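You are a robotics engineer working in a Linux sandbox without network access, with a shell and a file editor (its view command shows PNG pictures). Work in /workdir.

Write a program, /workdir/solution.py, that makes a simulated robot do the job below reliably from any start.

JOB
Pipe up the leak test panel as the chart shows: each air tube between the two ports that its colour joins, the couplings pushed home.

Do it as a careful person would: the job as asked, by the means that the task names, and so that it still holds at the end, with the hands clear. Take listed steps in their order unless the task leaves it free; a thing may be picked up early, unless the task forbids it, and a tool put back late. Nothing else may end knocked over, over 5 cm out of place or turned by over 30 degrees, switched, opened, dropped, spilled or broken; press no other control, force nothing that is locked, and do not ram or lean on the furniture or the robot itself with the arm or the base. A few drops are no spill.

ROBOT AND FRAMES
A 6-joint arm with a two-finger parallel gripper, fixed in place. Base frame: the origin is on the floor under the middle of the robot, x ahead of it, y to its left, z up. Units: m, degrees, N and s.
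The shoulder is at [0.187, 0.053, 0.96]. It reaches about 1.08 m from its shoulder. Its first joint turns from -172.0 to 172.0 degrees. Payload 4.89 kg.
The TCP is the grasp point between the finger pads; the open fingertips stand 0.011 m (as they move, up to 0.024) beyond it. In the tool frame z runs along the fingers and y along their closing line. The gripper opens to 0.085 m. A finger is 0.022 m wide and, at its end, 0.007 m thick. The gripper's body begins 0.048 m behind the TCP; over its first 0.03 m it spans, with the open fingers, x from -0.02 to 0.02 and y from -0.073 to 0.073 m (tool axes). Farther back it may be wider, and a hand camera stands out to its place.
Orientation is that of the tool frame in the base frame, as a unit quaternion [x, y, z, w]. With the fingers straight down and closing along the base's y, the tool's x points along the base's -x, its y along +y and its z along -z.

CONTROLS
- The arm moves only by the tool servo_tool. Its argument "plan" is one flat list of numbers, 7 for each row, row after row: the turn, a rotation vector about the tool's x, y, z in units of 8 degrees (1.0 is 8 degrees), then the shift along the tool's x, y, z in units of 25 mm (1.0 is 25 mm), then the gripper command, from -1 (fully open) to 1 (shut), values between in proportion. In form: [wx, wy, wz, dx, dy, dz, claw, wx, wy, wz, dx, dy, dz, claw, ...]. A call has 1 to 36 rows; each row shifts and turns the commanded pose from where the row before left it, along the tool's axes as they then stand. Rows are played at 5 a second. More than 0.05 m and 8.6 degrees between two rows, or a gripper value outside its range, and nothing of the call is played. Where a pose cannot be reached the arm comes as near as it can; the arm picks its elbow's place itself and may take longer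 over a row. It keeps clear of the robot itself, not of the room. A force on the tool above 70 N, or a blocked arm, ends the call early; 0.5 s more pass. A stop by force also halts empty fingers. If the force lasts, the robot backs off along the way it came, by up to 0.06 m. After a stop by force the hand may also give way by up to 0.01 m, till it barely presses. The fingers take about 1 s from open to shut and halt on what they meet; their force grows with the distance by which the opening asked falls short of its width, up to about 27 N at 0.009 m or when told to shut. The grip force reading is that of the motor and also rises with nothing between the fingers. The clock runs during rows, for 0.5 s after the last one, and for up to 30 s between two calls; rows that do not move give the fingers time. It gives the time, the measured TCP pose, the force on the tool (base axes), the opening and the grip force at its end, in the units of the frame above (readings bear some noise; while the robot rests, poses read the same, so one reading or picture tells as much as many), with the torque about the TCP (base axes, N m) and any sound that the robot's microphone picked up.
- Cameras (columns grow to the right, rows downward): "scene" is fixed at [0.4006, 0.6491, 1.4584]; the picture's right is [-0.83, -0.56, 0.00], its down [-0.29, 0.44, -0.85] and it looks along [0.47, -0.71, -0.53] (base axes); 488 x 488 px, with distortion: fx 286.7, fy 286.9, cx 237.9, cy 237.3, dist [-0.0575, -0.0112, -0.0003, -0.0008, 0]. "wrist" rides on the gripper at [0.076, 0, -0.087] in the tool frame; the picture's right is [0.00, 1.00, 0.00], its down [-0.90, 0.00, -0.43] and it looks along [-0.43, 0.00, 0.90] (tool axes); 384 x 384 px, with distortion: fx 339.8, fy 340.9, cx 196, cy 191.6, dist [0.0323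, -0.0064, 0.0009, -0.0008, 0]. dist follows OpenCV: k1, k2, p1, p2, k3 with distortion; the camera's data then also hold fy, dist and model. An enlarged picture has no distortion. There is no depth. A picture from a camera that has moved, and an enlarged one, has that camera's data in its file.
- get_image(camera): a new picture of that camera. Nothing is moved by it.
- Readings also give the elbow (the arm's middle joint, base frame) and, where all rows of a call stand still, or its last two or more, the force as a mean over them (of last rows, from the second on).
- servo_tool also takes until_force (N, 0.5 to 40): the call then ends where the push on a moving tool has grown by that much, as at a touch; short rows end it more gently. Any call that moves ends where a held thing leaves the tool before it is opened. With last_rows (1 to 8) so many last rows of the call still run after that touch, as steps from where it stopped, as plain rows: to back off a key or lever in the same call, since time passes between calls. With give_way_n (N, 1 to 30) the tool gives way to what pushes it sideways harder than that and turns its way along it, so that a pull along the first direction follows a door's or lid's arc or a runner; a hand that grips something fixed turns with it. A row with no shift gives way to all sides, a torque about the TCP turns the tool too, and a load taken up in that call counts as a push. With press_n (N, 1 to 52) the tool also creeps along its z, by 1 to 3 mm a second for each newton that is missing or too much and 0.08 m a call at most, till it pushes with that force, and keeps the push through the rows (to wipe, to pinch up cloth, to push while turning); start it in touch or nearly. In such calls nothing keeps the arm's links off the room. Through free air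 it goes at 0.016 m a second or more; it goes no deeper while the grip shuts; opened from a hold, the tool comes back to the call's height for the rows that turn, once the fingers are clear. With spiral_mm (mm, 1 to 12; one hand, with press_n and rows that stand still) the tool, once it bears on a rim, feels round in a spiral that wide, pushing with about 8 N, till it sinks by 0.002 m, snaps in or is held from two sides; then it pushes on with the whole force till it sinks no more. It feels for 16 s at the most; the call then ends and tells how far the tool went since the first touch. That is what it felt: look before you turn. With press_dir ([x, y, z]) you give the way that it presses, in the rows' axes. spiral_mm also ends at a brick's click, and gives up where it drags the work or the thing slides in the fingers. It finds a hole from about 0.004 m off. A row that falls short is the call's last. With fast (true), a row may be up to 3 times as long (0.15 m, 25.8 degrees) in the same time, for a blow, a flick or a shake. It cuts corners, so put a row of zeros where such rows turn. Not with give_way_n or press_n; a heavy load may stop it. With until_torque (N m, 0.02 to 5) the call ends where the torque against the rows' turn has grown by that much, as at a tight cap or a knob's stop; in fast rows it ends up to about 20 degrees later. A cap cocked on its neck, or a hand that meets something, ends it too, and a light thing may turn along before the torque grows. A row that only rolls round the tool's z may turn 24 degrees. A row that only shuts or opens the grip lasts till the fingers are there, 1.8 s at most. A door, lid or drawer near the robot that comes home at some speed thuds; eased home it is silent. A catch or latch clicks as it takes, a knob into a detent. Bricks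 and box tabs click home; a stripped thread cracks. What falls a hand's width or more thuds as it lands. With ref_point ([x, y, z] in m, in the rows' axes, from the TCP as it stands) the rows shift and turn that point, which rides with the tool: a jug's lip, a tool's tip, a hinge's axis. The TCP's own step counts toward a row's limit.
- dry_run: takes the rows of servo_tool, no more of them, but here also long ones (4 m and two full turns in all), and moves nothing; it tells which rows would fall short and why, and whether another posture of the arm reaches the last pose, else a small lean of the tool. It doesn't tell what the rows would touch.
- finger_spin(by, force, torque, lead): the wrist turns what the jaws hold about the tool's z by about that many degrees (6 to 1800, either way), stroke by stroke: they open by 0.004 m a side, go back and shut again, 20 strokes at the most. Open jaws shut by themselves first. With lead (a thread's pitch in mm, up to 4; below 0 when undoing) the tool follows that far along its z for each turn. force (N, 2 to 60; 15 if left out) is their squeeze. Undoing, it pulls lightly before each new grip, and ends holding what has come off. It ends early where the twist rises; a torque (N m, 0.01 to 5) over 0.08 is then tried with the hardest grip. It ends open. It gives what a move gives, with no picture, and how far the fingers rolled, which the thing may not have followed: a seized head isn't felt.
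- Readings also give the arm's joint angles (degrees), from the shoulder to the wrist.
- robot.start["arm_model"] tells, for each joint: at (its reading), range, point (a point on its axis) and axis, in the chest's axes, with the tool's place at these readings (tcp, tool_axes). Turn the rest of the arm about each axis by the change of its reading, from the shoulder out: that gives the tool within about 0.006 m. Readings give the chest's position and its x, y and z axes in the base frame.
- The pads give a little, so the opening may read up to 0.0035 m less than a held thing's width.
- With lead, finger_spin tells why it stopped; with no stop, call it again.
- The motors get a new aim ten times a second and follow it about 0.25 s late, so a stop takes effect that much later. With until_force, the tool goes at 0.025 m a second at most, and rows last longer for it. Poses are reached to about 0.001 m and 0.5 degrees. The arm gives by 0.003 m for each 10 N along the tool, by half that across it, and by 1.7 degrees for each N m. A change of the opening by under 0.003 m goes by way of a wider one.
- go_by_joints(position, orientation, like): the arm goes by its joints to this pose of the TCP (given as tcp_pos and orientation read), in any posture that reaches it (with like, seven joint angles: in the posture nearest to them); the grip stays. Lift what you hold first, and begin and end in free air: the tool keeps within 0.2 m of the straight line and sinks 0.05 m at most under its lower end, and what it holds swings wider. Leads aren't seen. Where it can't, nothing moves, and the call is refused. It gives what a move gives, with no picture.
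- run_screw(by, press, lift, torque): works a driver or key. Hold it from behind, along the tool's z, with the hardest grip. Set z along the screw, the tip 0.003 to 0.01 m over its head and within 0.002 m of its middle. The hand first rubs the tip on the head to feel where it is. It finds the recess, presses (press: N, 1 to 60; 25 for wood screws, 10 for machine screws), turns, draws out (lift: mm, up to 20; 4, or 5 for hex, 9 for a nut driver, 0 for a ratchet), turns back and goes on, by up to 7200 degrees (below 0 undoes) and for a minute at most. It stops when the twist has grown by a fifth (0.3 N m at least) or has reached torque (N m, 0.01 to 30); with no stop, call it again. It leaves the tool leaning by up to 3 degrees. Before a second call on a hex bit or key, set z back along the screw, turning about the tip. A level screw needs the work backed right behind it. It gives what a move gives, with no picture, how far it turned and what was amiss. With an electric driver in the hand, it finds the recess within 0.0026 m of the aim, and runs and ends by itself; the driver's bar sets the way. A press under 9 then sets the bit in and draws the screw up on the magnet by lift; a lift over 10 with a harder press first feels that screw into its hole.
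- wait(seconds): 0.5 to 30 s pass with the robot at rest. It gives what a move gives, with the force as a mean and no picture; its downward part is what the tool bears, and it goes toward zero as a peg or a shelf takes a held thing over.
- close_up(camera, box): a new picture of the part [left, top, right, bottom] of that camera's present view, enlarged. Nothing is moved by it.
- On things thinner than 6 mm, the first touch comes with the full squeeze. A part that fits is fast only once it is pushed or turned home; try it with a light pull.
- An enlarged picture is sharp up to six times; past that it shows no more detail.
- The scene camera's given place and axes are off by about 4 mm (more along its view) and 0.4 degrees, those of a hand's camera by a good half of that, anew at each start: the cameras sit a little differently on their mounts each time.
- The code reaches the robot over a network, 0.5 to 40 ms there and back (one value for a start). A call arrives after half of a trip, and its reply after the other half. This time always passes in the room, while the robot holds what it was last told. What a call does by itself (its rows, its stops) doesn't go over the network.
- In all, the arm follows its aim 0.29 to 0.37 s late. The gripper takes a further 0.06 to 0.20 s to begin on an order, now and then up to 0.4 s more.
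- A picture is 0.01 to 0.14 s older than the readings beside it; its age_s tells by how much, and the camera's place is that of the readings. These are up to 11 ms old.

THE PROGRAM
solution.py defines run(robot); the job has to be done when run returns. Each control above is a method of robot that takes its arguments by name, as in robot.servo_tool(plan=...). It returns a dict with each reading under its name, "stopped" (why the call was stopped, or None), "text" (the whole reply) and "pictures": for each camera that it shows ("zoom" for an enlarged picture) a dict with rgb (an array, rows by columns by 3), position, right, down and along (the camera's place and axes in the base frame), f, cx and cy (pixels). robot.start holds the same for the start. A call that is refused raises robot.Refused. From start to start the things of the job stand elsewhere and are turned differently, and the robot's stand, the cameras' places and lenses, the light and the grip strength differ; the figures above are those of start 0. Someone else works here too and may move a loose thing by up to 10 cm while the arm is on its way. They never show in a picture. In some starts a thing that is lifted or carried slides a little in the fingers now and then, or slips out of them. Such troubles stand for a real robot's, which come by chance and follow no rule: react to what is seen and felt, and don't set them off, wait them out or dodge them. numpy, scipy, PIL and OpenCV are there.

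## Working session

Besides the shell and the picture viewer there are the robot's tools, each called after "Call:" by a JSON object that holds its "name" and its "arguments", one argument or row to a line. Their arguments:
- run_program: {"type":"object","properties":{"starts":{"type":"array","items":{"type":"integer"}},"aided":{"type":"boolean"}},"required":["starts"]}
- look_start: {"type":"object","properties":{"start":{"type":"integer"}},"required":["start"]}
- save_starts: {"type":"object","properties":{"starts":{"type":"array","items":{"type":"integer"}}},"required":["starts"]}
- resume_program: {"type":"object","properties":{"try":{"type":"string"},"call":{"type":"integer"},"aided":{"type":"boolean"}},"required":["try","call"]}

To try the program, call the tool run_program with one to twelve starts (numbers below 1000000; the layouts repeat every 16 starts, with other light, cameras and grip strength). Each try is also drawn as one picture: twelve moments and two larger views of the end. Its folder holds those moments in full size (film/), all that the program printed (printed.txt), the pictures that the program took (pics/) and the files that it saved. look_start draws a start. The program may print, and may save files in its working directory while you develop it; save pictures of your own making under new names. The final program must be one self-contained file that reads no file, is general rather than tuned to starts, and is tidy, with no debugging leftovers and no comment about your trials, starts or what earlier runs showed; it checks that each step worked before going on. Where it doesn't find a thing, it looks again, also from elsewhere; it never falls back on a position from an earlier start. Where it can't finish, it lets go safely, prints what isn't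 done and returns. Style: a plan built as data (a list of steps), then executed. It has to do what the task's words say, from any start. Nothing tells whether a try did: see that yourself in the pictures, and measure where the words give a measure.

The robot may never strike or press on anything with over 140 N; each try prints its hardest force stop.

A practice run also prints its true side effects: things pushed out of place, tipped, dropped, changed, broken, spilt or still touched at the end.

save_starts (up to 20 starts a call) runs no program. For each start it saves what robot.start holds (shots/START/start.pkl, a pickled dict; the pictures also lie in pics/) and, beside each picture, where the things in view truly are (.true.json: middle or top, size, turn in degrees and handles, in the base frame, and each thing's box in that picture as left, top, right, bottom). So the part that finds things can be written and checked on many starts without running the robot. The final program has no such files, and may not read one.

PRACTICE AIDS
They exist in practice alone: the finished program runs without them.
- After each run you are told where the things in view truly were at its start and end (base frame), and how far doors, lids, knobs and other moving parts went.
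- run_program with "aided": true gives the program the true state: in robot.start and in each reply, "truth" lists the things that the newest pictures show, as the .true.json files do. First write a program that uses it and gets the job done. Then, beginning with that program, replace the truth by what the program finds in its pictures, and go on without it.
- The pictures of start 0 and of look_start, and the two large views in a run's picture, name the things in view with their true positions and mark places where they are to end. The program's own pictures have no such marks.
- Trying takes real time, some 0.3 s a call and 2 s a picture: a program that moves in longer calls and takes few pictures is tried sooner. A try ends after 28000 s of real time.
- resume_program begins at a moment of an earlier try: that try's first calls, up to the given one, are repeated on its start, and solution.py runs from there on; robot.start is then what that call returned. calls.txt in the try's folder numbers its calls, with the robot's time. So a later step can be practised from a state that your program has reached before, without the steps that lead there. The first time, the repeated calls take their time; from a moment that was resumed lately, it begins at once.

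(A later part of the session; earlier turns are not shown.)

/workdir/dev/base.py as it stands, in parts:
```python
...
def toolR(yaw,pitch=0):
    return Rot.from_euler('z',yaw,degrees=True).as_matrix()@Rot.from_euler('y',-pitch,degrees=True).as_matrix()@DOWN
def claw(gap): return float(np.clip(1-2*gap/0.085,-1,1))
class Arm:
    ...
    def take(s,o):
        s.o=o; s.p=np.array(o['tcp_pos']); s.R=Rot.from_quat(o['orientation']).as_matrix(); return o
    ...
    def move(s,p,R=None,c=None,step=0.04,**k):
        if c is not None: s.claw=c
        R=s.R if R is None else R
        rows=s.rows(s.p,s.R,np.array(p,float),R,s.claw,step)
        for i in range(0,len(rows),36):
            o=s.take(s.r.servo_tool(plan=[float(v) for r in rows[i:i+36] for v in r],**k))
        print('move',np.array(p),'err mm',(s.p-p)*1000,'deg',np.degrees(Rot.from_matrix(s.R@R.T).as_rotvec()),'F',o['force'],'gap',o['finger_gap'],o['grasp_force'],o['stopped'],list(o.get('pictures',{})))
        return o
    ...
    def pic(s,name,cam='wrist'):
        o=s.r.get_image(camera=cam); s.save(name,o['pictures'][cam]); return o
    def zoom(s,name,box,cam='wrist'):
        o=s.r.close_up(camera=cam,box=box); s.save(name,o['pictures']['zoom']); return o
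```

Call:
{"name": "run_program", "arguments": {
  "starts": [0],
  "aided": true
}}

```text
start 0: the program ran to its end; ended at 12 s after 16 calls; force stops 0; side effects: none; picture: runs/003_start0/film.png
truly, at the start (base frame, m): blue air tube middle [0.606, 0.112, 0.743]; blue coupling middle [0.694, 0.173, 0.747], turned -68.0 degrees; blue coupling middle [0.711, 0.13, 0.747], turned -68.0 degrees; black air tube middle [0.627, -0.091, 0.744]; red air tube middle [0.542, 0.295, 0.743]; red coupling middle [0.647, 0.282, 0.747], turned -110.0 degrees; red coupling middle [0.632, 0.239, 0.747], turned -110.0 degrees; green air tube middle [0.524, -0.207, 0.745]; green coupling middle [0.625, -0.171, 0.747], turned -80.0 degrees; green coupling middle [0.63, -0.217, 0.747], turned -83.0 degrees; yellow air tube middle [0.603, -0.025, 0.745]; yellow coupling middle [0.678, 0.05, 0.747], turned -57.0 degrees; yellow coupling middle [0.703, 0.009, 0.747], turned -61.0 degrees; orange air tube middle [0.608, -0.382, 0.743]; orange coupling middle [0.712, -0.358, 0.747], turned -90.0 degrees; orange coupling middle [0.712, -0.404, 0.747], turned -90.0 degrees
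truly, at the end (base frame, m): blue air tube middle [0.606, 0.112, 0.743]; blue coupling middle [0.694, 0.173, 0.747], turned -68.0 degrees; blue coupling middle [0.711, 0.13, 0.747], turned -68.0 degrees; red air tube middle [0.542, 0.295, 0.743]; red coupling middle [0.647, 0.282, 0.747], turned -110.0 degrees; red coupling middle [0.632, 0.239, 0.747], turned -110.0 degrees; green air tube middle [0.524, -0.207, 0.745]; yellow air tube middle [0.603, -0.025, 0.745]; yellow coupling middle [0.703, 0.009, 0.747], turned -61.0 degrees
7]), 'right': array([-0.0036,  1.    ,  0.0014]), 'down': array([0.4145, 0.0001, 0.9101]), 'along': array([ 0.9101,  0.0039, -0.4145]), 'f': 1020.4, 'cx': 203.8, 'cy': 190.8, 'age_s': 0.028, 'rgb': (384, 384, 3)}
move [0.64 0.26 0.83] err mm [-0.2  0.5  0.5] deg [ 0.0398  0.2256 -0.0359] F [-0.5, 0.5, 0.4] gap 0.0853 0.1 None []
[{'name': 'blue air tube', 'centre': [0.606, 0.112, 0.743], 'corners': [[0.692, 0.122, 0.747], [0.675, 0.165, 0.747], [0.536, 0.101, 0.742], [0.548, 0.07, 0.742]], 'top_z': 0.747}, {'name': 'blue coupling', 'centre': [0.694, 0.173, 0.747], 'size': [0.014, 0.014, 0.045], 'yaw': -68.0, 'tilt': 90, 'foot_top_z': [0.74, 0.754]}, {'name': 'blue coupling', 'centre': [0.711, 0.13, 0.747], 'size': [0.014, 0.014, 0.045], 'yaw': -68.0, 'tilt': 90, 'foot_top_z': [0.74, 0.754]}, {'name': 'black air tube', 'centre': [0.627, -0.091, 0.744], 'corners': [[0.712, -0.115, 0.747], [0.71, -0.069, 0.747], [0.561, -0.071, 0.745], [0.562, -0.112, 0.742]], 'top_z': 0.747}, {'name': 'red air tube', 'centre': [0.542, 0.295, 0.743], 'corners': [[0.628, 0.289, 0.747], [0.488, 0.334, 0.742], [0.475, 0.3, 0.742], [0.612, 0.246, 0.747]], 'top_z': 0.747}, {'name': 'red coupling', 'centre': [0.647, 0.282, 0.747], 'size': [0.014, 0.014, 0.045],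 'yaw': -110.0, 'tilt': 90, 'foot_top_z': [0.74, 0.754]}, {'name': 'red coupling', 'centre': [0.632, 0.239, 0.747], 'size': [0.014, 0.014, 0.045], 'yaw': -110.0, 'tilt': 90, 'foot_top_z': [0.74, 0.754]}, {'name': 'green air tube', 'centre': [0.524, -0.207, 0.745], 'corners': [[0.61, -0.22, 0.747], [0.605, -0.175, 0.747], [0.454, -0.199, 0.746], [0.46, -0.235, 0.742]], 'top_z': 0.747}, {'name': 'yellow air tube', 'centre': [0.603, -0.025, 0.745], 'corners': [[0.685, -0.001, 0.747], [0.661, 0.039, 0.747], [0.539, -0.048, 0.749], [0.558, -0.076, 0.748]], 'top_z': 0.75}, {'name': 'yellow coupling', 'centre': [0.678, 0.05, 0.747], 'size': [0.014, 0.014, 0.045], 'yaw': -57.0, 'tilt': 90, 'foot_top_z': [0.74, 0.754]}, {'name': 'yellow coupling', 'centre': [0.703, 0.009, 0.747], 'size': [0.014, 0.014, 0.045], 'yaw': -61.0, 'tilt': 90, 'foot_top_z': [0.739, 0.755]}, {'name': 'orange air tube', 'centre': [0.608, -0.382, 0.743], 'corners': [[0.692, -0.404, 0.747], [0.691, -0.358, 0.747], [0.541, -0.368, 0.742], [0.543, -0.402, 0.742]], 'top_z': 0.747}, {'name': 'purple air tube', 'centre': [0.611, -0.172, 0.743], 'corners': [[0.692, -0.199, 0.747], [0.697, -0.153, 0.747], [0.546, -0.152, 0.742], [0.547, -0.19, 0.742]], 'top_z': 0.747}]
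```

```bash
cd /workdir; ls -R runs/003_start0; cut -c1-400 runs/003_start0/printed.txt | head -60; cat runs/003_start0/calls.txt | cut -c1-200; cat > dev/m.py <<'E'
import sys,cv2,numpy as np,pickle,os
def load(f):
    if f.endswith('.pkl'): return pickle.load(open(f,'rb'))['rgb'][...,::-1].copy()
    return cv2.imread(f)
def mont(ims,n,out='/workdir/view/m.png',sc=1):
    h=max(i.shape[0] for i in ims); w=max(i.shape[1] for i in ims)
    ims=[cv2.copyMakeBorder(i,0,h-i.shape[0],0,w-i.shape[1],0) for i in ims]
    while len(ims)%n: ims.append(ims[0]*0)
    m=np.vstack([np.hstack(ims[i:i+n]) for i in range(0,len(ims),n)])
    if sc!=1: m=cv2.resize(m,None,fx=sc,fy=sc,interpolation=cv2.INTER_CUBIC if sc>1 else cv2.INTER_AREA)
    cv2.imwrite(out,m)
if __name__=='__main__':
    n=int(sys.argv[1]); sc=float(sys.argv[2]); ims=[]
    for f in sys.argv[3:]:
        im=load(f); cv2.putText(im,os.path.basename(f)[:-4],(3,14),0,0.5,(255,0,255),1); ims.append(im)
    mont(ims,n,sc=sc)
E
python3 dev/m.py 4 1 runs/003_start0/*.pkl
```

```text
runs/003_start0:
c.pkl
calls.txt
chart.pkl
chartz.pkl
chartz2.pkl
cz.pkl
film
film.png
p0.pkl
p1.pkl
p2.pkl
pics
printed.txt
pz.pkl
solution.py
top.pkl

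runs/003_start0/film:
00_0s.png
01_0s.png
02_7s.png
03_7s.png
04_7s.png
05_7s.png
06_12s.png
07_12s.png
08_12s.png
09_12s.png
10_12s.png
11_12s.png

runs/003_start0/pics:
000_scene.json
000_scene.png
000_wrist.json
000_wrist.png
002_wrist.json
002_wrist.png
004_wrist.json
004_wrist.png
005_zoom.json
005_zoom.png
006_zoom.json
006_zoom.png
009_wrist.json
009_wrist.png
011_wrist.json
011_wrist.png
013_wrist.json
013_wrist.png
014_zoom.json
014_zoom.png
017_wrist.json
017_wrist.png
018_zoom.json
018_zoom.png
move [ 0.55 -0.08  1.1 ] err mm [ 0.6  0.9 -0.1] deg [-0.2292  0.1146  0.    ] F [0.3, 0.0, -1.0] gap 0.0853 0.1 None []
time_s: 2.6
tcp_pos: [0.5506, -0.0791, 1.0999]
orientation: [0.0, 1.0, -0.002, -0.001]
force: [0.3, 0.0, -1.0]
wrist_torque: [-0.04, 0.01, 0.02]
finger_gap: 0.0853
grasp_force: 0.1
joint angles: [-24.7, -1.5, 0.0, 97.7, 96.2, 90.2, -24.7]
elbow: [0.0541, 0.0079, 1.3834]
joints allow a turn about the tool's z of: [200.0, -150.0]
chest position: [0.0001, -0.0002, 0.9601]
chest axes: [[1.0, 0.0001, 0.0], [-0.0001, 1.0, 0.0], [0.0, 0.0, 1.0]] dict_keys(['stopped', 'text', 'time_s', 'tcp_pos', 'orientation', 'force', 'wrist_torque', 'finger_gap', 'grasp_force', 'joint angles', 'elbow', "joints allow a turn about the tool's z of", 'chest position', 'chest axes', 'truth', 'pictures'])
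taken dict_keys(['stopped', 'text', 'taken', 'truth', 'pictures'])
move [ 0.52 -0.08  1.  ] err mm [-1.  -0.5  0.1] deg [ 0.     -0.0546  0.    ] F [0.3, 0.7, 0.5] gap 0.0853 0.0 None []
1.93 times; it has an f, cx and cy of its own {'position': array([ 0.4034, -0.0802,  0.9986]), 'right': array([ 0.0001,  1.    , -0.0002]), 'down': array([0.248 , 0.0002, 0.9688]), 'along': array([ 0.9688, -0.0001, -0.248 ]), 'f': 656.2, 'cx': 375.0, 'cy': 176.1, 'age_s': 0.041, 'rgb': (384, 384, 3)}
1.01 times; it has an f, cx and cy of its own {'position': array([ 0.4034, -0.0802,  0.9986]), 'right': array([ 0.0001,  1.    , -0.0002]), 'down': array([0.248 , 0.0002, 0.9688]), 'along': array([ 0.9688, -0.0001, -0.248 ]), 'f': 343.0, 'cx': 195.6, 'cy': 187.8, 'age_s': 0.041, 'rgb': (384, 384, 3)}
move [ 0.66 -0.3   0.83] err mm [ 1.1  0.9 -1.6] deg [0.3623 0.1219 0.0099] F [0.4, 0.2, -0.3] gap 0.0853 0.0 None []
move [ 0.66 -0.1   0.83] err mm [ 0.9 -0.1 -0.2] deg [-0.3914 -0.3479 -0.2644] F [-0.5, 1.1, -0.7] gap 0.0853 0.2 None []
move [0.66 0.1  0.83] err mm [-2.6  0.5  1.7] deg [0.0293 0.0142 0.2545] F [0.5, 0.6, -0.5] gap 0.0853 0.0 None []
3.00 times; it has an f, cx and cy of its own {'position': array([0.5431, 0.1001, 0.8507]), 'right': array([-0.0036,  1.    ,  0.0014]), 'down': array([0.4145, 0.0001, 0.9101]), 'along': array([ 0.9101,  0.0039, -0.4145]), 'f': 1020.4, 'cx': 203.8, 'cy': 190.8, 'age_s': 0.028, 'rgb': (384, 384, 3)}
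move [0.64 0.26 0.83] err mm [-0.2  0.5  0.5] deg [ 0.0398  0.2256 -0.0359] F [-0.5, 0.5, 0.4] gap 0.0853 0.1 None []
[{'name': 'blue air tube', 'centre': [0.606, 0.112, 0.743], 'corners': [[0.692, 0.122, 0.747], [0.675, 0.165, 0.747], [0.536, 0.101, 0.742], [0.548, 0.07, 0.742]], 'top_z': 0.747}, {'name': 'blue coupling', 'centre': [0.694, 0.173, 0.747], 'size': [0.014, 0.014, 0.045], 'yaw': -68.0, 'tilt': 90, 'foot_top_z': [0.74, 0.754]}, {'name': 'blue coupling', 'centre': [0.711, 0.13, 0.747], 'size': [0.014,
1 2.6 s servo_tool
2 2.6 s get_image
3 4.7 s servo_tool
4 4.7 s get_image
5 4.7 s close_up
6 4.7 s close_up
7 6.9 s servo_tool
8 6.9 s get_image
9 8.5 s servo_tool
10 8.5 s get_image
11 10.3 s servo_tool
12 10.3 s get_image
13 10.3 s close_up
14 12.3 s servo_tool
15 12.3 s get_image
16 12.3 s close_up
```

View /workdir/view/m.png

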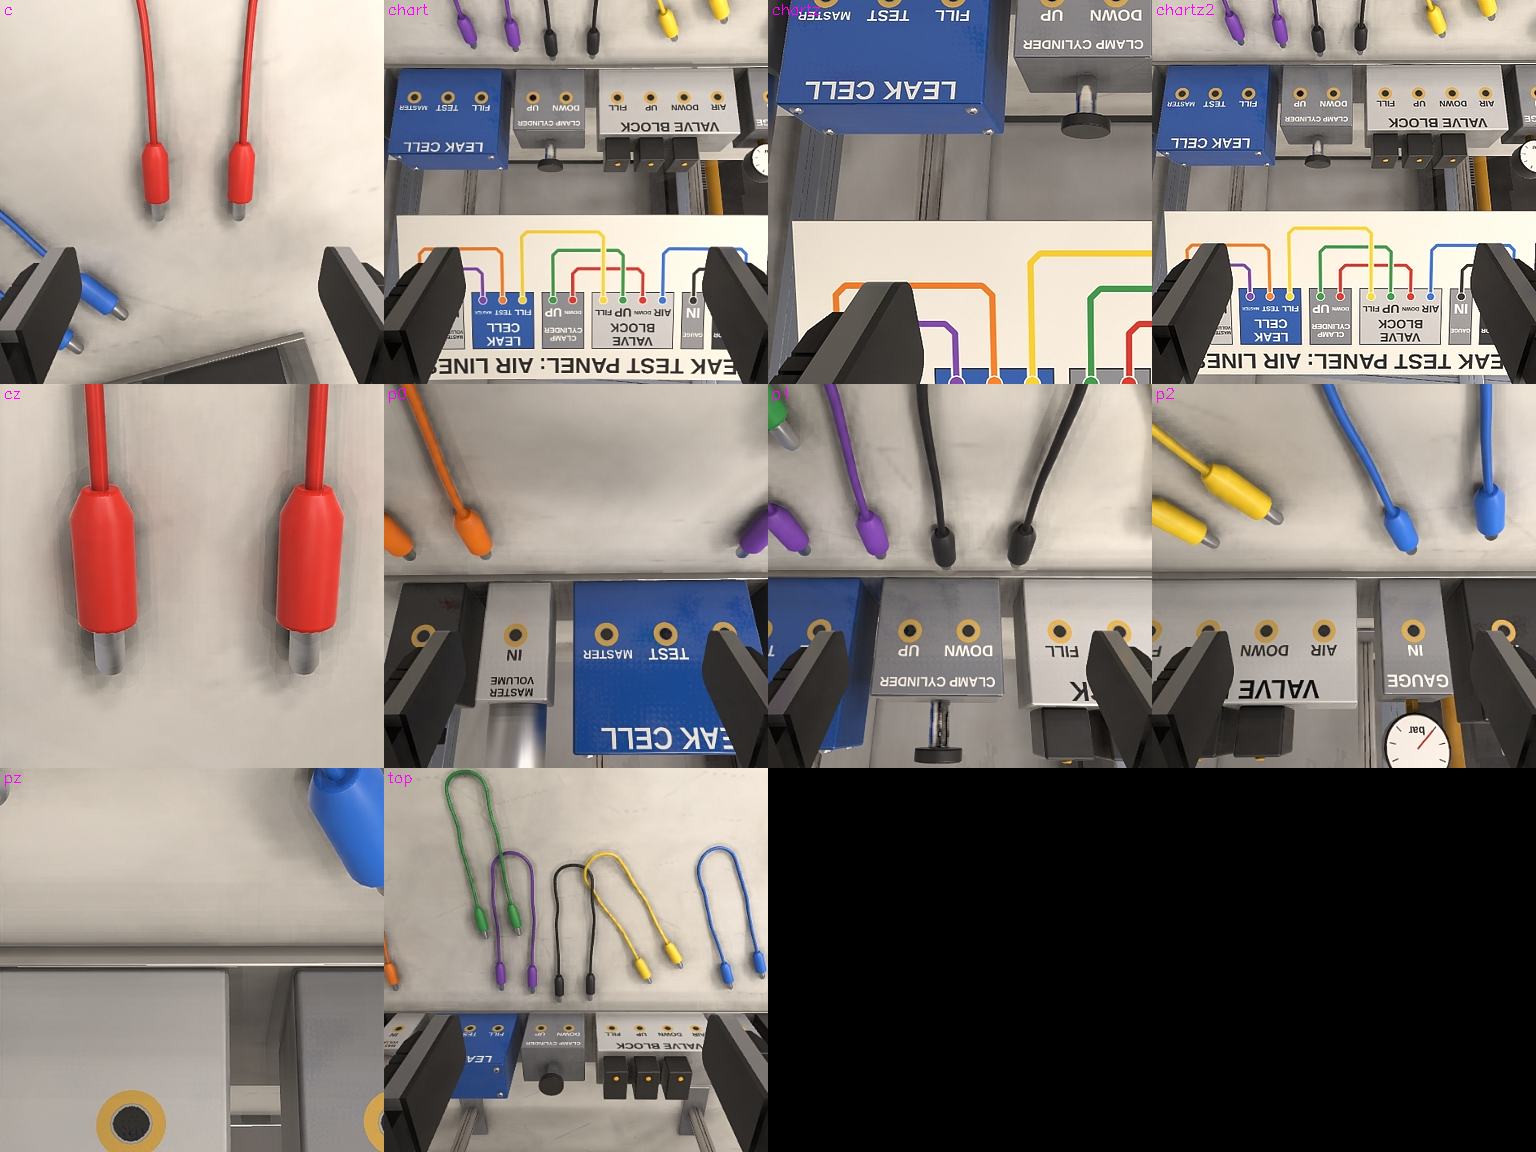

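```bash
cd /workdir; cat dev/base.py > solution.py; cat >> solution.py <<'E'
def run(robot):
    a=Arm(robot)
    t=time.time()
    a.move([0.55,-0.3,1.0],toolR(0,20))
    i=0
    for y,yaw,pit,x,z in [(-0.36,0,20,0.68,0.82),(-0.33,30,40,0.68,0.84),(-0.24,-30,10,0.68,0.82),(-0.2,0,35,0.66,0.82),(-0.15,25,10,0.68,0.82),(-0.05,-25,40,0.68,0.84),(0.0,0,20,0.68,0.82),(0.05,30,35,0.68,0.82),(0.15,-20,10,0.68,0.82),(0.2,0,30,0.66,0.82),(0.26,-35,30,0.68,0.82)]:
        a.move([x,y,z],toolR(yaw,pit))
        for k in range(2):
            a.take(robot.wait(seconds=0.5)); print(a.p,a.o['orientation'])
        a.pic('v%02d'%i); i+=1
    for g in [0.04,0.03,0.024,0.02,0.014,0.0]:
        a.move(a.p,c=claw(g)); a.take(robot.wait(seconds=0.5)); a.pic('g%02d'%(g*1000)); print(g,a.o['finger_gap'])
    a.move([0.55,0.2,0.80],toolR(0,25),c=claw(0.03))
    o=a.pic('s',cam='scene')
    c=o['pictures']['scene']; d=a.p+[-0.04,0,0.05]-c['position']
    u=c['cx']+c['f']*(d@c['right'])/(d@c['along']); v=c['cy']+c['f']*(d@c['down'])/(d@c['along'])
    a.zoom('sz',[int(u-50),int(v-50),int(u+50),int(v+50)],cam='scene')
    print(time.time()-t)
E
```

```text
(no output)
```

Call:
{"name": "run_program", "arguments": {
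  "starts": [0],
  "aided": true
}}

```text
start 0: the program ran to its end; ended at 59 s after 66 calls; force stops 0; side effects: none; picture: runs/004_start0/film.png
truly, at the start (base frame, m): blue air tube middle [0.606, 0.112, 0.743]; blue coupling middle [0.694, 0.173, 0.747], turned -68.0 degrees; blue coupling middle [0.711, 0.13, 0.747], turned -68.0 degrees; black air tube middle [0.627, -0.091, 0.744]; red air tube middle [0.542, 0.295, 0.743]; red coupling middle [0.647, 0.282, 0.747], turned -110.0 degrees; red coupling middle [0.632, 0.239, 0.747], turned -110.0 degrees; green air tube middle [0.524, -0.207, 0.745]; green coupling middle [0.625, -0.171, 0.747], turned -80.0 degrees; green coupling middle [0.63, -0.217, 0.747], turned -83.0 degrees; yellow air tube middle [0.603, -0.025, 0.745]; yellow coupling middle [0.678, 0.05, 0.747], turned -57.0 degrees; yellow coupling middle [0.703, 0.009, 0.747], turned -61.0 degrees; orange air tube middle [0.608, -0.382, 0.743]; orange coupling middle [0.712, -0.358, 0.747], turned -90.0 degrees; orange coupling middle [0.712, -0.404, 0.747], turned -90.0 degrees
truly, at the end (base frame, m): blue air tube middle [0.606, 0.112, 0.743]; blue coupling middle [0.694, 0.173, 0.747], turned -68.0 degrees; blue coupling middle [0.711, 0.13, 0.747], turned -68.0 degrees; black air tube middle [0.627, -0.091, 0.744]; red air tube middle [0.542, 0.295, 0.743]; red coupling middle [0.647, 0.282, 0.747], turned -110.0 degrees; red coupling middle [0.632, 0.239, 0.747], turned -110.0 degrees; green air tube middle [0.524, -0.207, 0.745]; yellow air tube middle [0.603, -0.025, 0.745]; yellow coupling middle [0.678, 0.05, 0.747], turned -57.0 degrees; yellow coupling middle [0.703, 0.009, 0.747], turned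 -61.0 degrees; orange air tube middle [0.608, -0.382, 0.743]; purple air tube middle [0.611, -0.172, 0.743]
]
[ 0.6585 -0.199   0.8206] [0.003, 0.953, -0.002, 0.301]
[ 0.6585 -0.199   0.8206] [0.003, 0.953, -0.002, 0.301]
move [ 0.68 -0.15  0.82] err mm [ 0.7 -0.4  0. ] deg [ 0.0599 -0.2161  0.0544] F [0.3, -0.8, -0.3] gap 0.0853 0.0 None []
[ 0.6806 -0.1505  0.82  ] [-0.216, 0.972, 0.019, 0.087]
[ 0.6806 -0.1505  0.82  ] [-0.216, 0.972, 0.019, 0.087]
move [ 0.68 -0.05  0.84] err mm [-0.8 -0.3 -0.4] deg [0.0428 0.1146 0.2961] F [0.2, -0.1, 0.2] gap 0.0853 0.1 None []
[ 0.6791 -0.0506  0.8395] [0.201, 0.918, -0.073, 0.333]
[ 0.6791 -0.0505  0.8395] [0.201, 0.918, -0.073, 0.333]
move [0.68 0.   0.82] err mm [0.1 1.2 1.3] deg [-0.1327 -0.1487  0.0929] F [-0.7, 0.9, -0.3] gap 0.0853 0.0 None []
[0.6801 0.0009 0.8213] [0.0, 0.985, 0.0, 0.175]
[0.6801 0.0009 0.8213] [0.0, 0.985, 0.0, 0.175]
move [0.68 0.05 0.82] err mm [ 0.6 -0.5 -0.9] deg [0.0701 0.2117 0.0468] F [0.0, -0.3, 0.2] gap 0.0853 0.1 None []
[0.6804 0.0495 0.8191] [-0.246, 0.922, 0.079, 0.289]
[0.6804 0.0495 0.8191] [-0.246, 0.922, 0.079, 0.289]
move [0.68 0.15 0.82] err mm [-1.1  0.6 -0.6] deg [-0.2031  0.1316  0.09  ] F [-0.1, 0.1, -0.3] gap 0.0853 0.0 None []
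[0.6791 0.1505 0.8196] [0.171, 0.981, -0.017, 0.086]
[0.6791 0.1505 0.8196] [0.171, 0.981, -0.017, 0.086]
move [0.66 0.2  0.82] err mm [ 1.6 -0.1  0.7] deg [ 0.3913 -0.0178 -0.1324] F [0.1, 0.3, -0.3] gap 0.0853 0.0 None []
[0.6616 0.1996 0.8203] [0.002, 0.966, 0.003, 0.259]
[0.6616 0.1996 0.8204] [0.002, 0.966, 0.003, 0.259]
move [0.68 0.26 0.82] err mm [-0.7  0.   0.4] deg [-0.2968 -0.1951 -0.1399] F [-0.6, -0.8, 0.2] gap 0.0853 0.0 None []
[0.6793 0.2599 0.8204] [0.29, 0.921, -0.079, 0.249]
[0.6793 0.2599 0.8204] [0.29, 0.921, -0.079, 0.249]
move [0.6793 0.2599 0.8204] err mm [0. 0. 0.] deg [0. 0. 0.] F [-0.1, -0.4, 0.6] gap 0.04 0.0 None []
0.04 0.04
move [0.6793 0.2599 0.8204] err mm [0. 0. 0.] deg [0. 0. 0.] F [0.7, -2.0, -0.3] gap 0.03 0.0 None []
0.03 0.03
move [0.6793 0.2599 0.8204] err mm [0. 0. 0.] deg [0. 0. 0.] F [0.5, 0.7, 0.3] gap 0.0238 0.1 None []
0.024 0.0238
move [0.6793 0.2599 0.8204] err mm [0. 0. 0.] deg [0. 0. 0.] F [-1.0, -0.3, 0.2] gap 0.0199 0.1 None []
0.02 0.0199
move [0.6793 0.2599 0.8204] err mm [0. 0. 0.] deg [0. 0. 0.] F [-1.3, -0.2, 0.5] gap 0.0141 0.0 None []
0.014 0.0141
move [0.6793 0.2599 0.8204] err mm [0. 0. 0.] deg [0. 0. 0.] F [-0.8, -0.2, -0.3] gap 0.0 21.6 None []
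0.0 0.0
move [0.55 0.2  0.8 ] err mm [ 0.   0.3 -0.4] deg [-0.1118  0.1785 -0.0248] F [0.3, -0.3, 0.0] gap 0.0297 0.0 None []
58.88583159446716
```

```bash
cd /workdir; python3 dev/m.py 5 0.9 runs/004_start0/*.pkl
```

```text
(no output)
```

View /workdir/view/m.png

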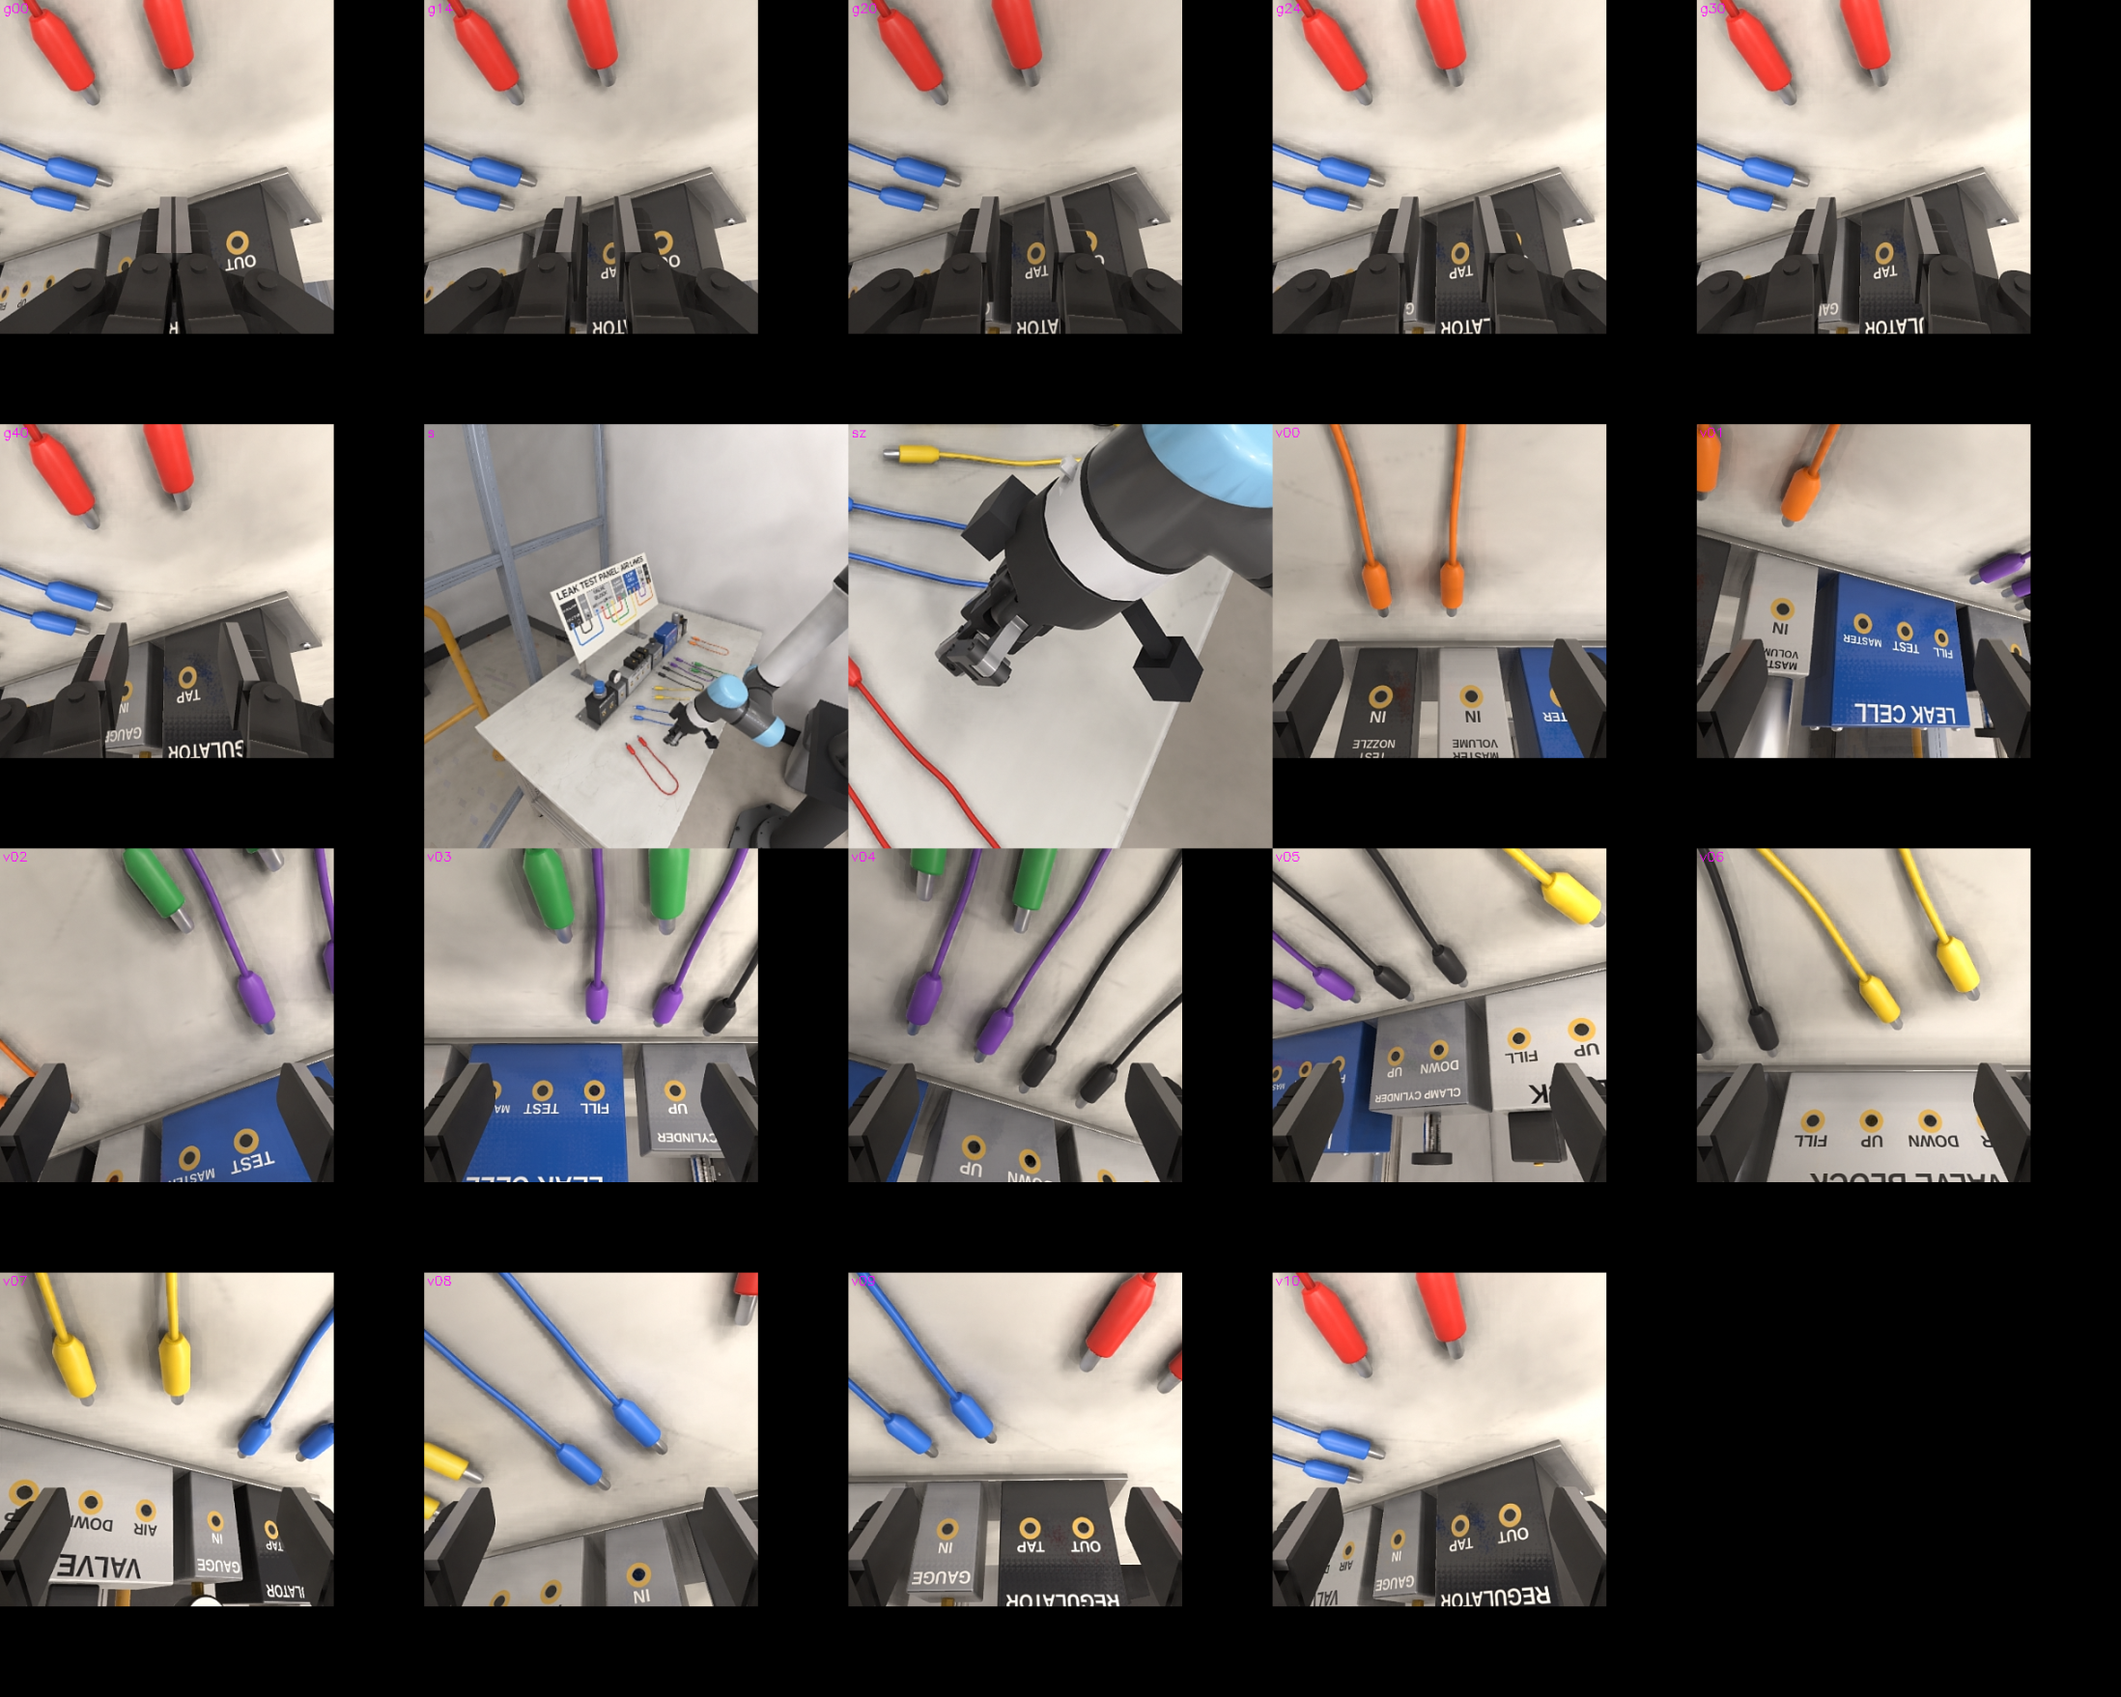

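```bash
cd /workdir; cat > dev/ba0.py <<'E'
import numpy as np, cv2, pickle, glob
from scipy.optimize import least_squares
from scipy.spatial.transform import Rotation as Rot
np.set_printoptions(precision=4,suppress=True,linewidth=200)
def norm_xy(pic,uv):
    K=np.array([[pic['f'],0,pic['cx']],[0,pic.get('fy',pic['f']),pic['cy']],[0,0,1]])
    return cv2.undistortPoints(np.asarray(uv,float).reshape(-1,1,2),K,np.array(pic.get('dist',np.zeros(5)),float)).reshape(-1,2)
def rings(pic):
    im=pic['rgb'].astype(np.float32)
    up=cv2.resize(im,None,fx=3,fy=3,interpolation=cv2.INTER_CUBIC)
    r,g,b=up[...,0],up[...,1],up[...,2]
    m=((r-b)>55)&((g-b)>35)
    cs,h=cv2.findContours(m.astype(np.uint8),cv2.RETR_CCOMP,cv2.CHAIN_APPROX_NONE)
    out=[]
    for i,c in enumerate(cs):
        if h[0,i,3]>=0 or h[0,i,2]<0 or len(c)<30: continue
        pts=norm_xy(pic,(c[:,0]+0.5)/3-0.5)*340
        e=cv2.fitEllipse(pts.astype(np.float32))
        ar=np.pi*e[1][0]*e[1][1]/4
        if abs(cv2.contourArea(pts.astype(np.float32))/ar-1)>0.008: continue
        ci=cs[h[0,i,2]]
        if len(ci)<15: continue
        out.append((np.array(e[0])/340,max(e[1])/340))
    return out
pics=[pickle.load(open(f,'rb')) for f in sorted(glob.glob('runs/004_start0/v*.pkl'))]
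obs=[]
for p in pics:
    Rc=np.array([p['right'],p['down'],p['along']]).T
    print(p['R'].T@(p['position']-p['tcp']),(p['R'].T@Rc).ravel())
    for xy,d in rings(p):
        ray=Rc@[*xy,1]
        P=p['position']+ray*(0.785-p['position'][0])/ray[0]
        obs.append((p['position'],Rc,xy,P,d))
obs.sort(key=lambda o:o[3][1])
ids=[0]
for a,b in zip(obs,obs[1:]): ids.append(ids[-1]+(b[3][1]-a[3][1]>0.017))
n=ids[-1]+1
X=np.array([np.mean([o[3] for o,i in zip(obs,ids) if i==k],0) for k in range(n)])
def res(x):
    dR=Rot.from_rotvec(x[3:6]).as_matrix(); X=x[6:].reshape(-1,3); r=[]
    for o,i in zip(obs,ids):
        q=dR.T@(o[1].T@(X[i]-o[0])-x[:3]); r+=list((q[:2]/q[2]-o[2])*340)
    return np.r_[r,x[:3]/0.003*0.2,x[3:6]/0.005*0.2,np.diff(X[:,2])*3000]
s=least_squares(res,np.r_[np.zeros(6),X.ravel()],loss='soft_l1',f_scale=0.3)
X=s.x[6:].reshape(-1,3)
print(s.x[:3]*1000,np.degrees(s.x[3:6])); print(X, np.bincount(ids)); print(np.diff(X[:,1])); print(s.fun[:2*len(obs)].round(2))
print([round(o[4]*(o[1].T@(X[i]-o[0]))[2]*1000,1) for o,i in zip(obs,ids)])
print(np.sqrt(np.diag(np.linalg.inv(s.jac.T@s.jac)))[:12]*0.2*1000)
E
python3 dev/ba0.py
```

```text
[ 0.0756  0.0003 -0.088 ] [-0.     -0.902  -0.4316  1.     -0.0004  0.001  -0.0011 -0.4316  0.902 ]
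[ 0.075   0.0004 -0.0878] [-0.0013 -0.9027 -0.4302  1.     -0.0012 -0.0002 -0.0003 -0.4303  0.9028]
[ 0.0762 -0.     -0.0882] [-0.0019 -0.902  -0.432   1.     -0.0025  0.0008 -0.0017 -0.4318  0.902 ]
[ 0.0755 -0.     -0.0878] [-0.0004 -0.9022 -0.4314  1.     -0.0007  0.0008 -0.001  -0.4315  0.9022]
[ 0.0758  0.0003 -0.0881] [-0.0002 -0.9022 -0.4312  1.     -0.0005  0.0009 -0.001  -0.4312  0.9022]
[ 0.0755  0.     -0.0882] [-0.0003 -0.9025 -0.4308  1.     -0.0007  0.0005 -0.0006 -0.4307  0.9025]
[ 0.0756  0.0001 -0.0877] [-0.0004 -0.902  -0.4318  1.     -0.0004 -0.0001 -0.     -0.4318  0.902 ]
[ 0.0752  0.0006 -0.0878] [-0.001  -0.9019 -0.4319  1.     -0.0013  0.     -0.0006 -0.4319  0.902 ]
[ 0.0758 -0.0001 -0.0878] [-0.0021 -0.9023 -0.4312  1.     -0.0027  0.0006 -0.0017 -0.4312  0.9022]
[ 0.0755  0.0002 -0.0882] [-0.0013 -0.9025 -0.4305  1.     -0.001  -0.0008  0.0003 -0.4305  0.9026]
[ 0.0756 -0.0001 -0.088 ] [ 0.0004 -0.9027 -0.4302  1.0001  0.0004  0.0002 -0.     -0.4303  0.9027]
[ 0.144  -1.3892  1.529 ] [-0.2861 -0.3221  0.0743]
[[ 0.7745 -0.4052  0.7866]
 [ 0.7747 -0.3433  0.7866]
 [ 0.775  -0.2814  0.7866]
 [ 0.775  -0.2414  0.7866]
 [ 0.7749 -0.2015  0.7866]
 [ 0.7748 -0.1393  0.7866]
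 [ 0.7747 -0.0993  0.7866]
 [ 0.7747 -0.0374  0.7866]
 [ 0.7746  0.0025  0.7867]
 [ 0.7747  0.0427  0.7867]
 [ 0.7749  0.0828  0.7867]
 [ 0.7748  0.1447  0.7867]
 [ 0.7749  0.2068  0.7866]
 [ 0.775   0.2466  0.7866]] [1 2 2 4 2 3 2 2 2 2 3 4 3 2]
[0.0619 0.062  0.04   0.0399 0.0622 0.04   0.0619 0.0399 0.0401 0.0401 0.0619 0.0621 0.0399]
[ 0.    0.   -0.11  0.1   0.13 -0.06 -0.   -0.07 -0.03  0.07  0.07 -0.04 -0.12 -0.09  0.08  0.1  -0.03  0.03 -0.01  0.05  0.02 -0.   -0.05  0.04 -0.15  0.01  0.24 -0.    0.    0.04  0.01 -0.02  0.1
  0.02 -0.1  -0.    0.01 -0.   -0.01  0.    0.35  0.07 -0.25 -0.25 -0.13  0.05  0.22 -0.02 -0.1  -0.22 -0.28  0.17  0.21 -0.09  0.09  0.04 -0.13 -0.18 -0.11  0.22  0.25 -0.07 -0.1  -0.17 -0.09  0.3
  0.15 -0.01]
[np.float64(17.1), np.float64(16.7), np.float64(16.7), np.float64(16.2), np.float64(15.3), np.float64(15.3), np.float64(15.5), np.float64(15.9), np.float64(15.4), np.float64(15.3), np.float64(15.5), np.float64(16.1), np.float64(16.3), np.float64(17.5), np.float64(16.2), np.float64(17.5), np.float64(17.3), np.float64(17.1), np.float64(16.6), np.float64(18.5), np.float64(17.7), np.float64(16.7), np.float64(17.7), np.float64(18.0), np.float64(16.9), np.float64(17.2), np.float64(17.3), np.float64(16.4), np.float64(17.3), np.float64(16.6), np.float64(16.6), np.float64(17.8), np.float64(16.5), np.float64(17.6)]
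[0.359  0.4412 0.1917 1.3716 1.1752 0.6349 0.3884 0.2232 0.4995 0.3408 0.1947 0.495 ]
```

```bash
cd /workdir; cat >> dev/base.py <<'E'
def truth(o,name):
    return [t for t in o['truth'] if t['name']==name]
def show(o,name):
    for t in o.get('truth',[]):
        if name in t['name'] and 'coupling' in t['name']: print('   T',t['name'],t['centre'],t['yaw'],t['tilt'])
def scenez(a,name,P,h=40):
    c=a.r.start['pictures']['scene'] if 'scene' in a.r.start.get('pictures',{}) else a.r.get_image(camera='scene')['pictures']['scene']
    d=np.array(P)-c['position']
    u=c['cx']+c['f']*(d@c['right'])/(d@c['along']); v=c['cy']+c['f']*(d@c['down'])/(d@c['along'])
    return a.zoom(name,[int(u-h),int(v-h),int(u+h),int(v+h)],cam='scene')
E
cat dev/base.py > solution.py; cat >> solution.py <<'E'
def run(robot):
    a=Arm(robot)
    R=toolR(0,18)
    def tcp(G,R): return np.array(G)-0.024*R[:,2]
    a.move(tcp([0.708,-0.404,0.80],R),R,c=claw(0.03))
    for k in range(3): a.move(tcp([0.708,-0.404,0.80],R),R)
    a.pic('a0')
    a.move(tcp([0.708,-0.404,0.752],R),R)
    a.move(tcp([0.708,-0.404,0.752],R),R)
    a.pic('a1')
    o=a.move(tcp([0.708,-0.404,0.738],R),R,step=0.001,until_force=4); print(o['text'], a.p+0.024*R[:,2])
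    a.move(a.p+[0,0,0.0015],R); print(a.p+0.024*R[:,2])
    a.move(a.p,c=1)
    show(a.pic('a2'),'orange')
    a.move(a.p+[0,0,0.04],R)
    o=a.pic('a3'); show(o,'orange')
    a.zoom('a4',[136,190,256,310])
    c=max(truth(o,'orange coupling'),key=lambda t:t['centre'][2])
    off=np.array(c['centre'])-a.p; off[1]=0; print('off',off)
    P=np.array([0.775,-0.4052,0.7866])
    for k in range(2): a.move(P-[0.0225+0.004,0,0]-off,R)
    show(a.zoom('a5',[136,190,256,310]),'orange')
    for k in range(20):
        o=a.move(P-[0.0225+0.003-0.001*k,0,0]-off,R)
        print(k,a.p, o['wrist_torque'],[ (k,v) for k,v in o.items() if 'sound' in k or 'hear' in k], o['text'].split('\n')[12:])
        if o['force'][0]<-30: break
    show(a.zoom('a6',[136,190,256,310]),'orange')
    o=a.move(a.p-[0.006,0,0],R,step=0.001,until_force=38)
    a.move(a.p,c=claw(0.03))
    a.move(a.p+[-0.01,0,0.05],R)
    show(a.pic('a7'),'orange')
    a.move([0.70,-0.44,0.83],toolR(45,0))
    show(a.pic('a8'),'orange')
E
```

```text
(no output)
```

Call:
{"name": "run_program", "arguments": {
  "starts": [0],
  "aided": true
}}

```text
start 0: the program ran to its end; ended at 38 s after 45 calls; force stops 0; side effects: none; picture: runs/005_start0/film.png
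truly, at the start (base frame, m): blue air tube middle [0.606, 0.112, 0.743]; blue coupling middle [0.694, 0.173, 0.747], turned -68.0 degrees; blue coupling middle [0.711, 0.13, 0.747], turned -68.0 degrees; black air tube middle [0.627, -0.091, 0.744]; red air tube middle [0.542, 0.295, 0.743]; red coupling middle [0.647, 0.282, 0.747], turned -110.0 degrees; red coupling middle [0.632, 0.239, 0.747], turned -110.0 degrees; green air tube middle [0.524, -0.207, 0.745]; green coupling middle [0.625, -0.171, 0.747], turned -80.0 degrees; green coupling middle [0.63, -0.217, 0.747], turned -83.0 degrees; yellow air tube middle [0.603, -0.025, 0.745]; yellow coupling middle [0.678, 0.05, 0.747], turned -57.0 degrees; yellow coupling middle [0.703, 0.009, 0.747], turned -61.0 degrees; orange air tube middle [0.608, -0.382, 0.743]; orange coupling middle [0.712, -0.358, 0.747], turned -90.0 degrees; orange coupling middle [0.712, -0.404, 0.747], turned -90.0 degrees
truly, at the end (base frame, m): blue air tube middle [0.606, 0.112, 0.743]; blue coupling middle [0.694, 0.173, 0.747], turned -68.0 degrees; blue coupling middle [0.711, 0.13, 0.747], turned -68.0 degrees; black air tube middle [0.627, -0.091, 0.744]; red air tube middle [0.542, 0.295, 0.743]; red coupling middle [0.647, 0.282, 0.747], turned -110.0 degrees; red coupling middle [0.632, 0.239, 0.747], turned -110.0 degrees; green air tube middle [0.524, -0.207, 0.745]; yellow air tube middle [0.603, -0.025, 0.745]; yellow coupling middle [0.678, 0.05, 0.747], turned -57.0 degrees; yellow coupling middle [0.703, 0.009, 0.747], turned -61.0 degrees; orange air tube middle [0.65, -0.407, 0.756]; orange coupling middle [0.726, -0.345, 0.747], turned -74.0 degrees; orange coupling middle [0.765, -0.406, 0.786],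 turned -91.0 degrees; purple air tube middle [0.611, -0.172, 0.743]
ove [ 0.7487 -0.4052  0.806 ] err mm [-0.5 -0.4  0.1] deg [-0.1905  0.1679 -0.2622] F [-7.0, -6.7, -0.4] gap 0.014 26.8 None []
11 [ 0.7482 -0.4056  0.8061] [-0.14, 0.18, -0.24] [] []
move [ 0.7497 -0.4052  0.806 ] err mm [-0.8 -0.6  0. ] deg [0.3395 0.1679 0.0538] F [-9.6, -9.7, -0.8] gap 0.014 26.4 None []
12 [ 0.7489 -0.4058  0.806 ] [-0.22, 0.24, -0.29] [] []
move [ 0.7507 -0.4052  0.806 ] err mm [-0.8 -0.5 -0.1] deg [ 0.0179 -0.1896 -0.1132] F [-12.8, -9.8, -1.3] gap 0.014 26.8 None []
13 [ 0.7499 -0.4057  0.8059] [-0.2, 0.3, -0.3] [] []
move [ 0.7517 -0.4052  0.806 ] err mm [ 0.4 -0.5 -0.2] deg [-0.2442 -0.0584  0.0773] F [-9.2, -12.1, -1.5] gap 0.014 26.6 None []
14 [ 0.7521 -0.4057  0.8058] [-0.21, 0.22, -0.34] [] []
move [ 0.7527 -0.4052  0.806 ] err mm [ 0.5 -0.3 -0.2] deg [ 0.0358 -0.0584 -0.2263] F [-8.9, -12.2, -1.3] gap 0.014 26.7 None []
15 [ 0.7532 -0.4055  0.8058] [-0.24, 0.24, -0.37] [('heard', 'snap')] ['heard: snap']
move [ 0.7537 -0.4052  0.806 ] err mm [-0.1 -0.3  0.1] deg [-0.0538  0.1679  0.3395] F [-9.5, -13.8, -0.5] gap 0.014 26.7 None []
16 [ 0.7536 -0.4055  0.8061] [-0.26, 0.17, -0.36] [] []
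move [ 0.7547 -0.4052  0.806 ] err mm [-1.1 -0.1  0. ] deg [-0.3394 -0.0584 -0.0538] F [-9.2, -13.0, -1.9] gap 0.014 26.5 None []
17 [ 0.7536 -0.4053  0.806 ] [-0.33, 0.23, -0.37] [] []
move [ 0.7557 -0.4052  0.806 ] err mm [-1.8 -0.3  0.2] deg [-0.1132  0.1679 -0.0179] F [-15.2, -13.6, -0.8] gap 0.014 26.4 None []
18 [ 0.7539 -0.4055  0.8062] [-0.29, 0.3, -0.31] [] []
move [ 0.7567 -0.4052  0.806 ] err mm [-1.5 -0.3  0.7] deg [ 0.3933  0.2811 -0.2858] F [-19.0, -14.3, 0.5] gap 0.014 27.3 None []
19 [ 0.7552 -0.4055  0.8067] [-0.32, 0.39, -0.27] [] []
   T orange coupling [0.726, -0.345, 0.747] -74.0 90
   T orange coupling [0.765, -0.406, 0.786] -91.0 90
move [ 0.7492 -0.4055  0.8067] err mm [ 5.7  0.2 -0.1] deg [-0.1311 -0.7552  0.0952] F [-2.8, -15.1, -2.6] gap 0.014 26.7 None []
move [ 0.7549 -0.4053  0.8066] err mm [ 0.  -0.3  0.1] deg [0. 0. 0.] F [0.5, 0.1, 0.6] gap 0.0294 0.0 None []
move [ 0.7449 -0.4056  0.8567] err mm [ 1.3  5.  -1.2] deg [ 0.7978 -0.529   0.8224] F [-0.1, -0.1, 0.8] gap 0.0295 0.0 None []
   T orange coupling [0.726, -0.345, 0.747] -74.0 90
   T orange coupling [0.765, -0.406, 0.786] -91.0 90
move [ 0.7  -0.44  0.83] err mm [0.  0.1 1.2] deg [ 0.1496 -0.062   0.134 ] F [0.5, -0.4, 0.5] gap 0.0295 0.1 None []
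   T orange coupling [0.726, -0.345, 0.747] -74.0 90
   T orange coupling [0.765, -0.406, 0.786] -91.0 90
```

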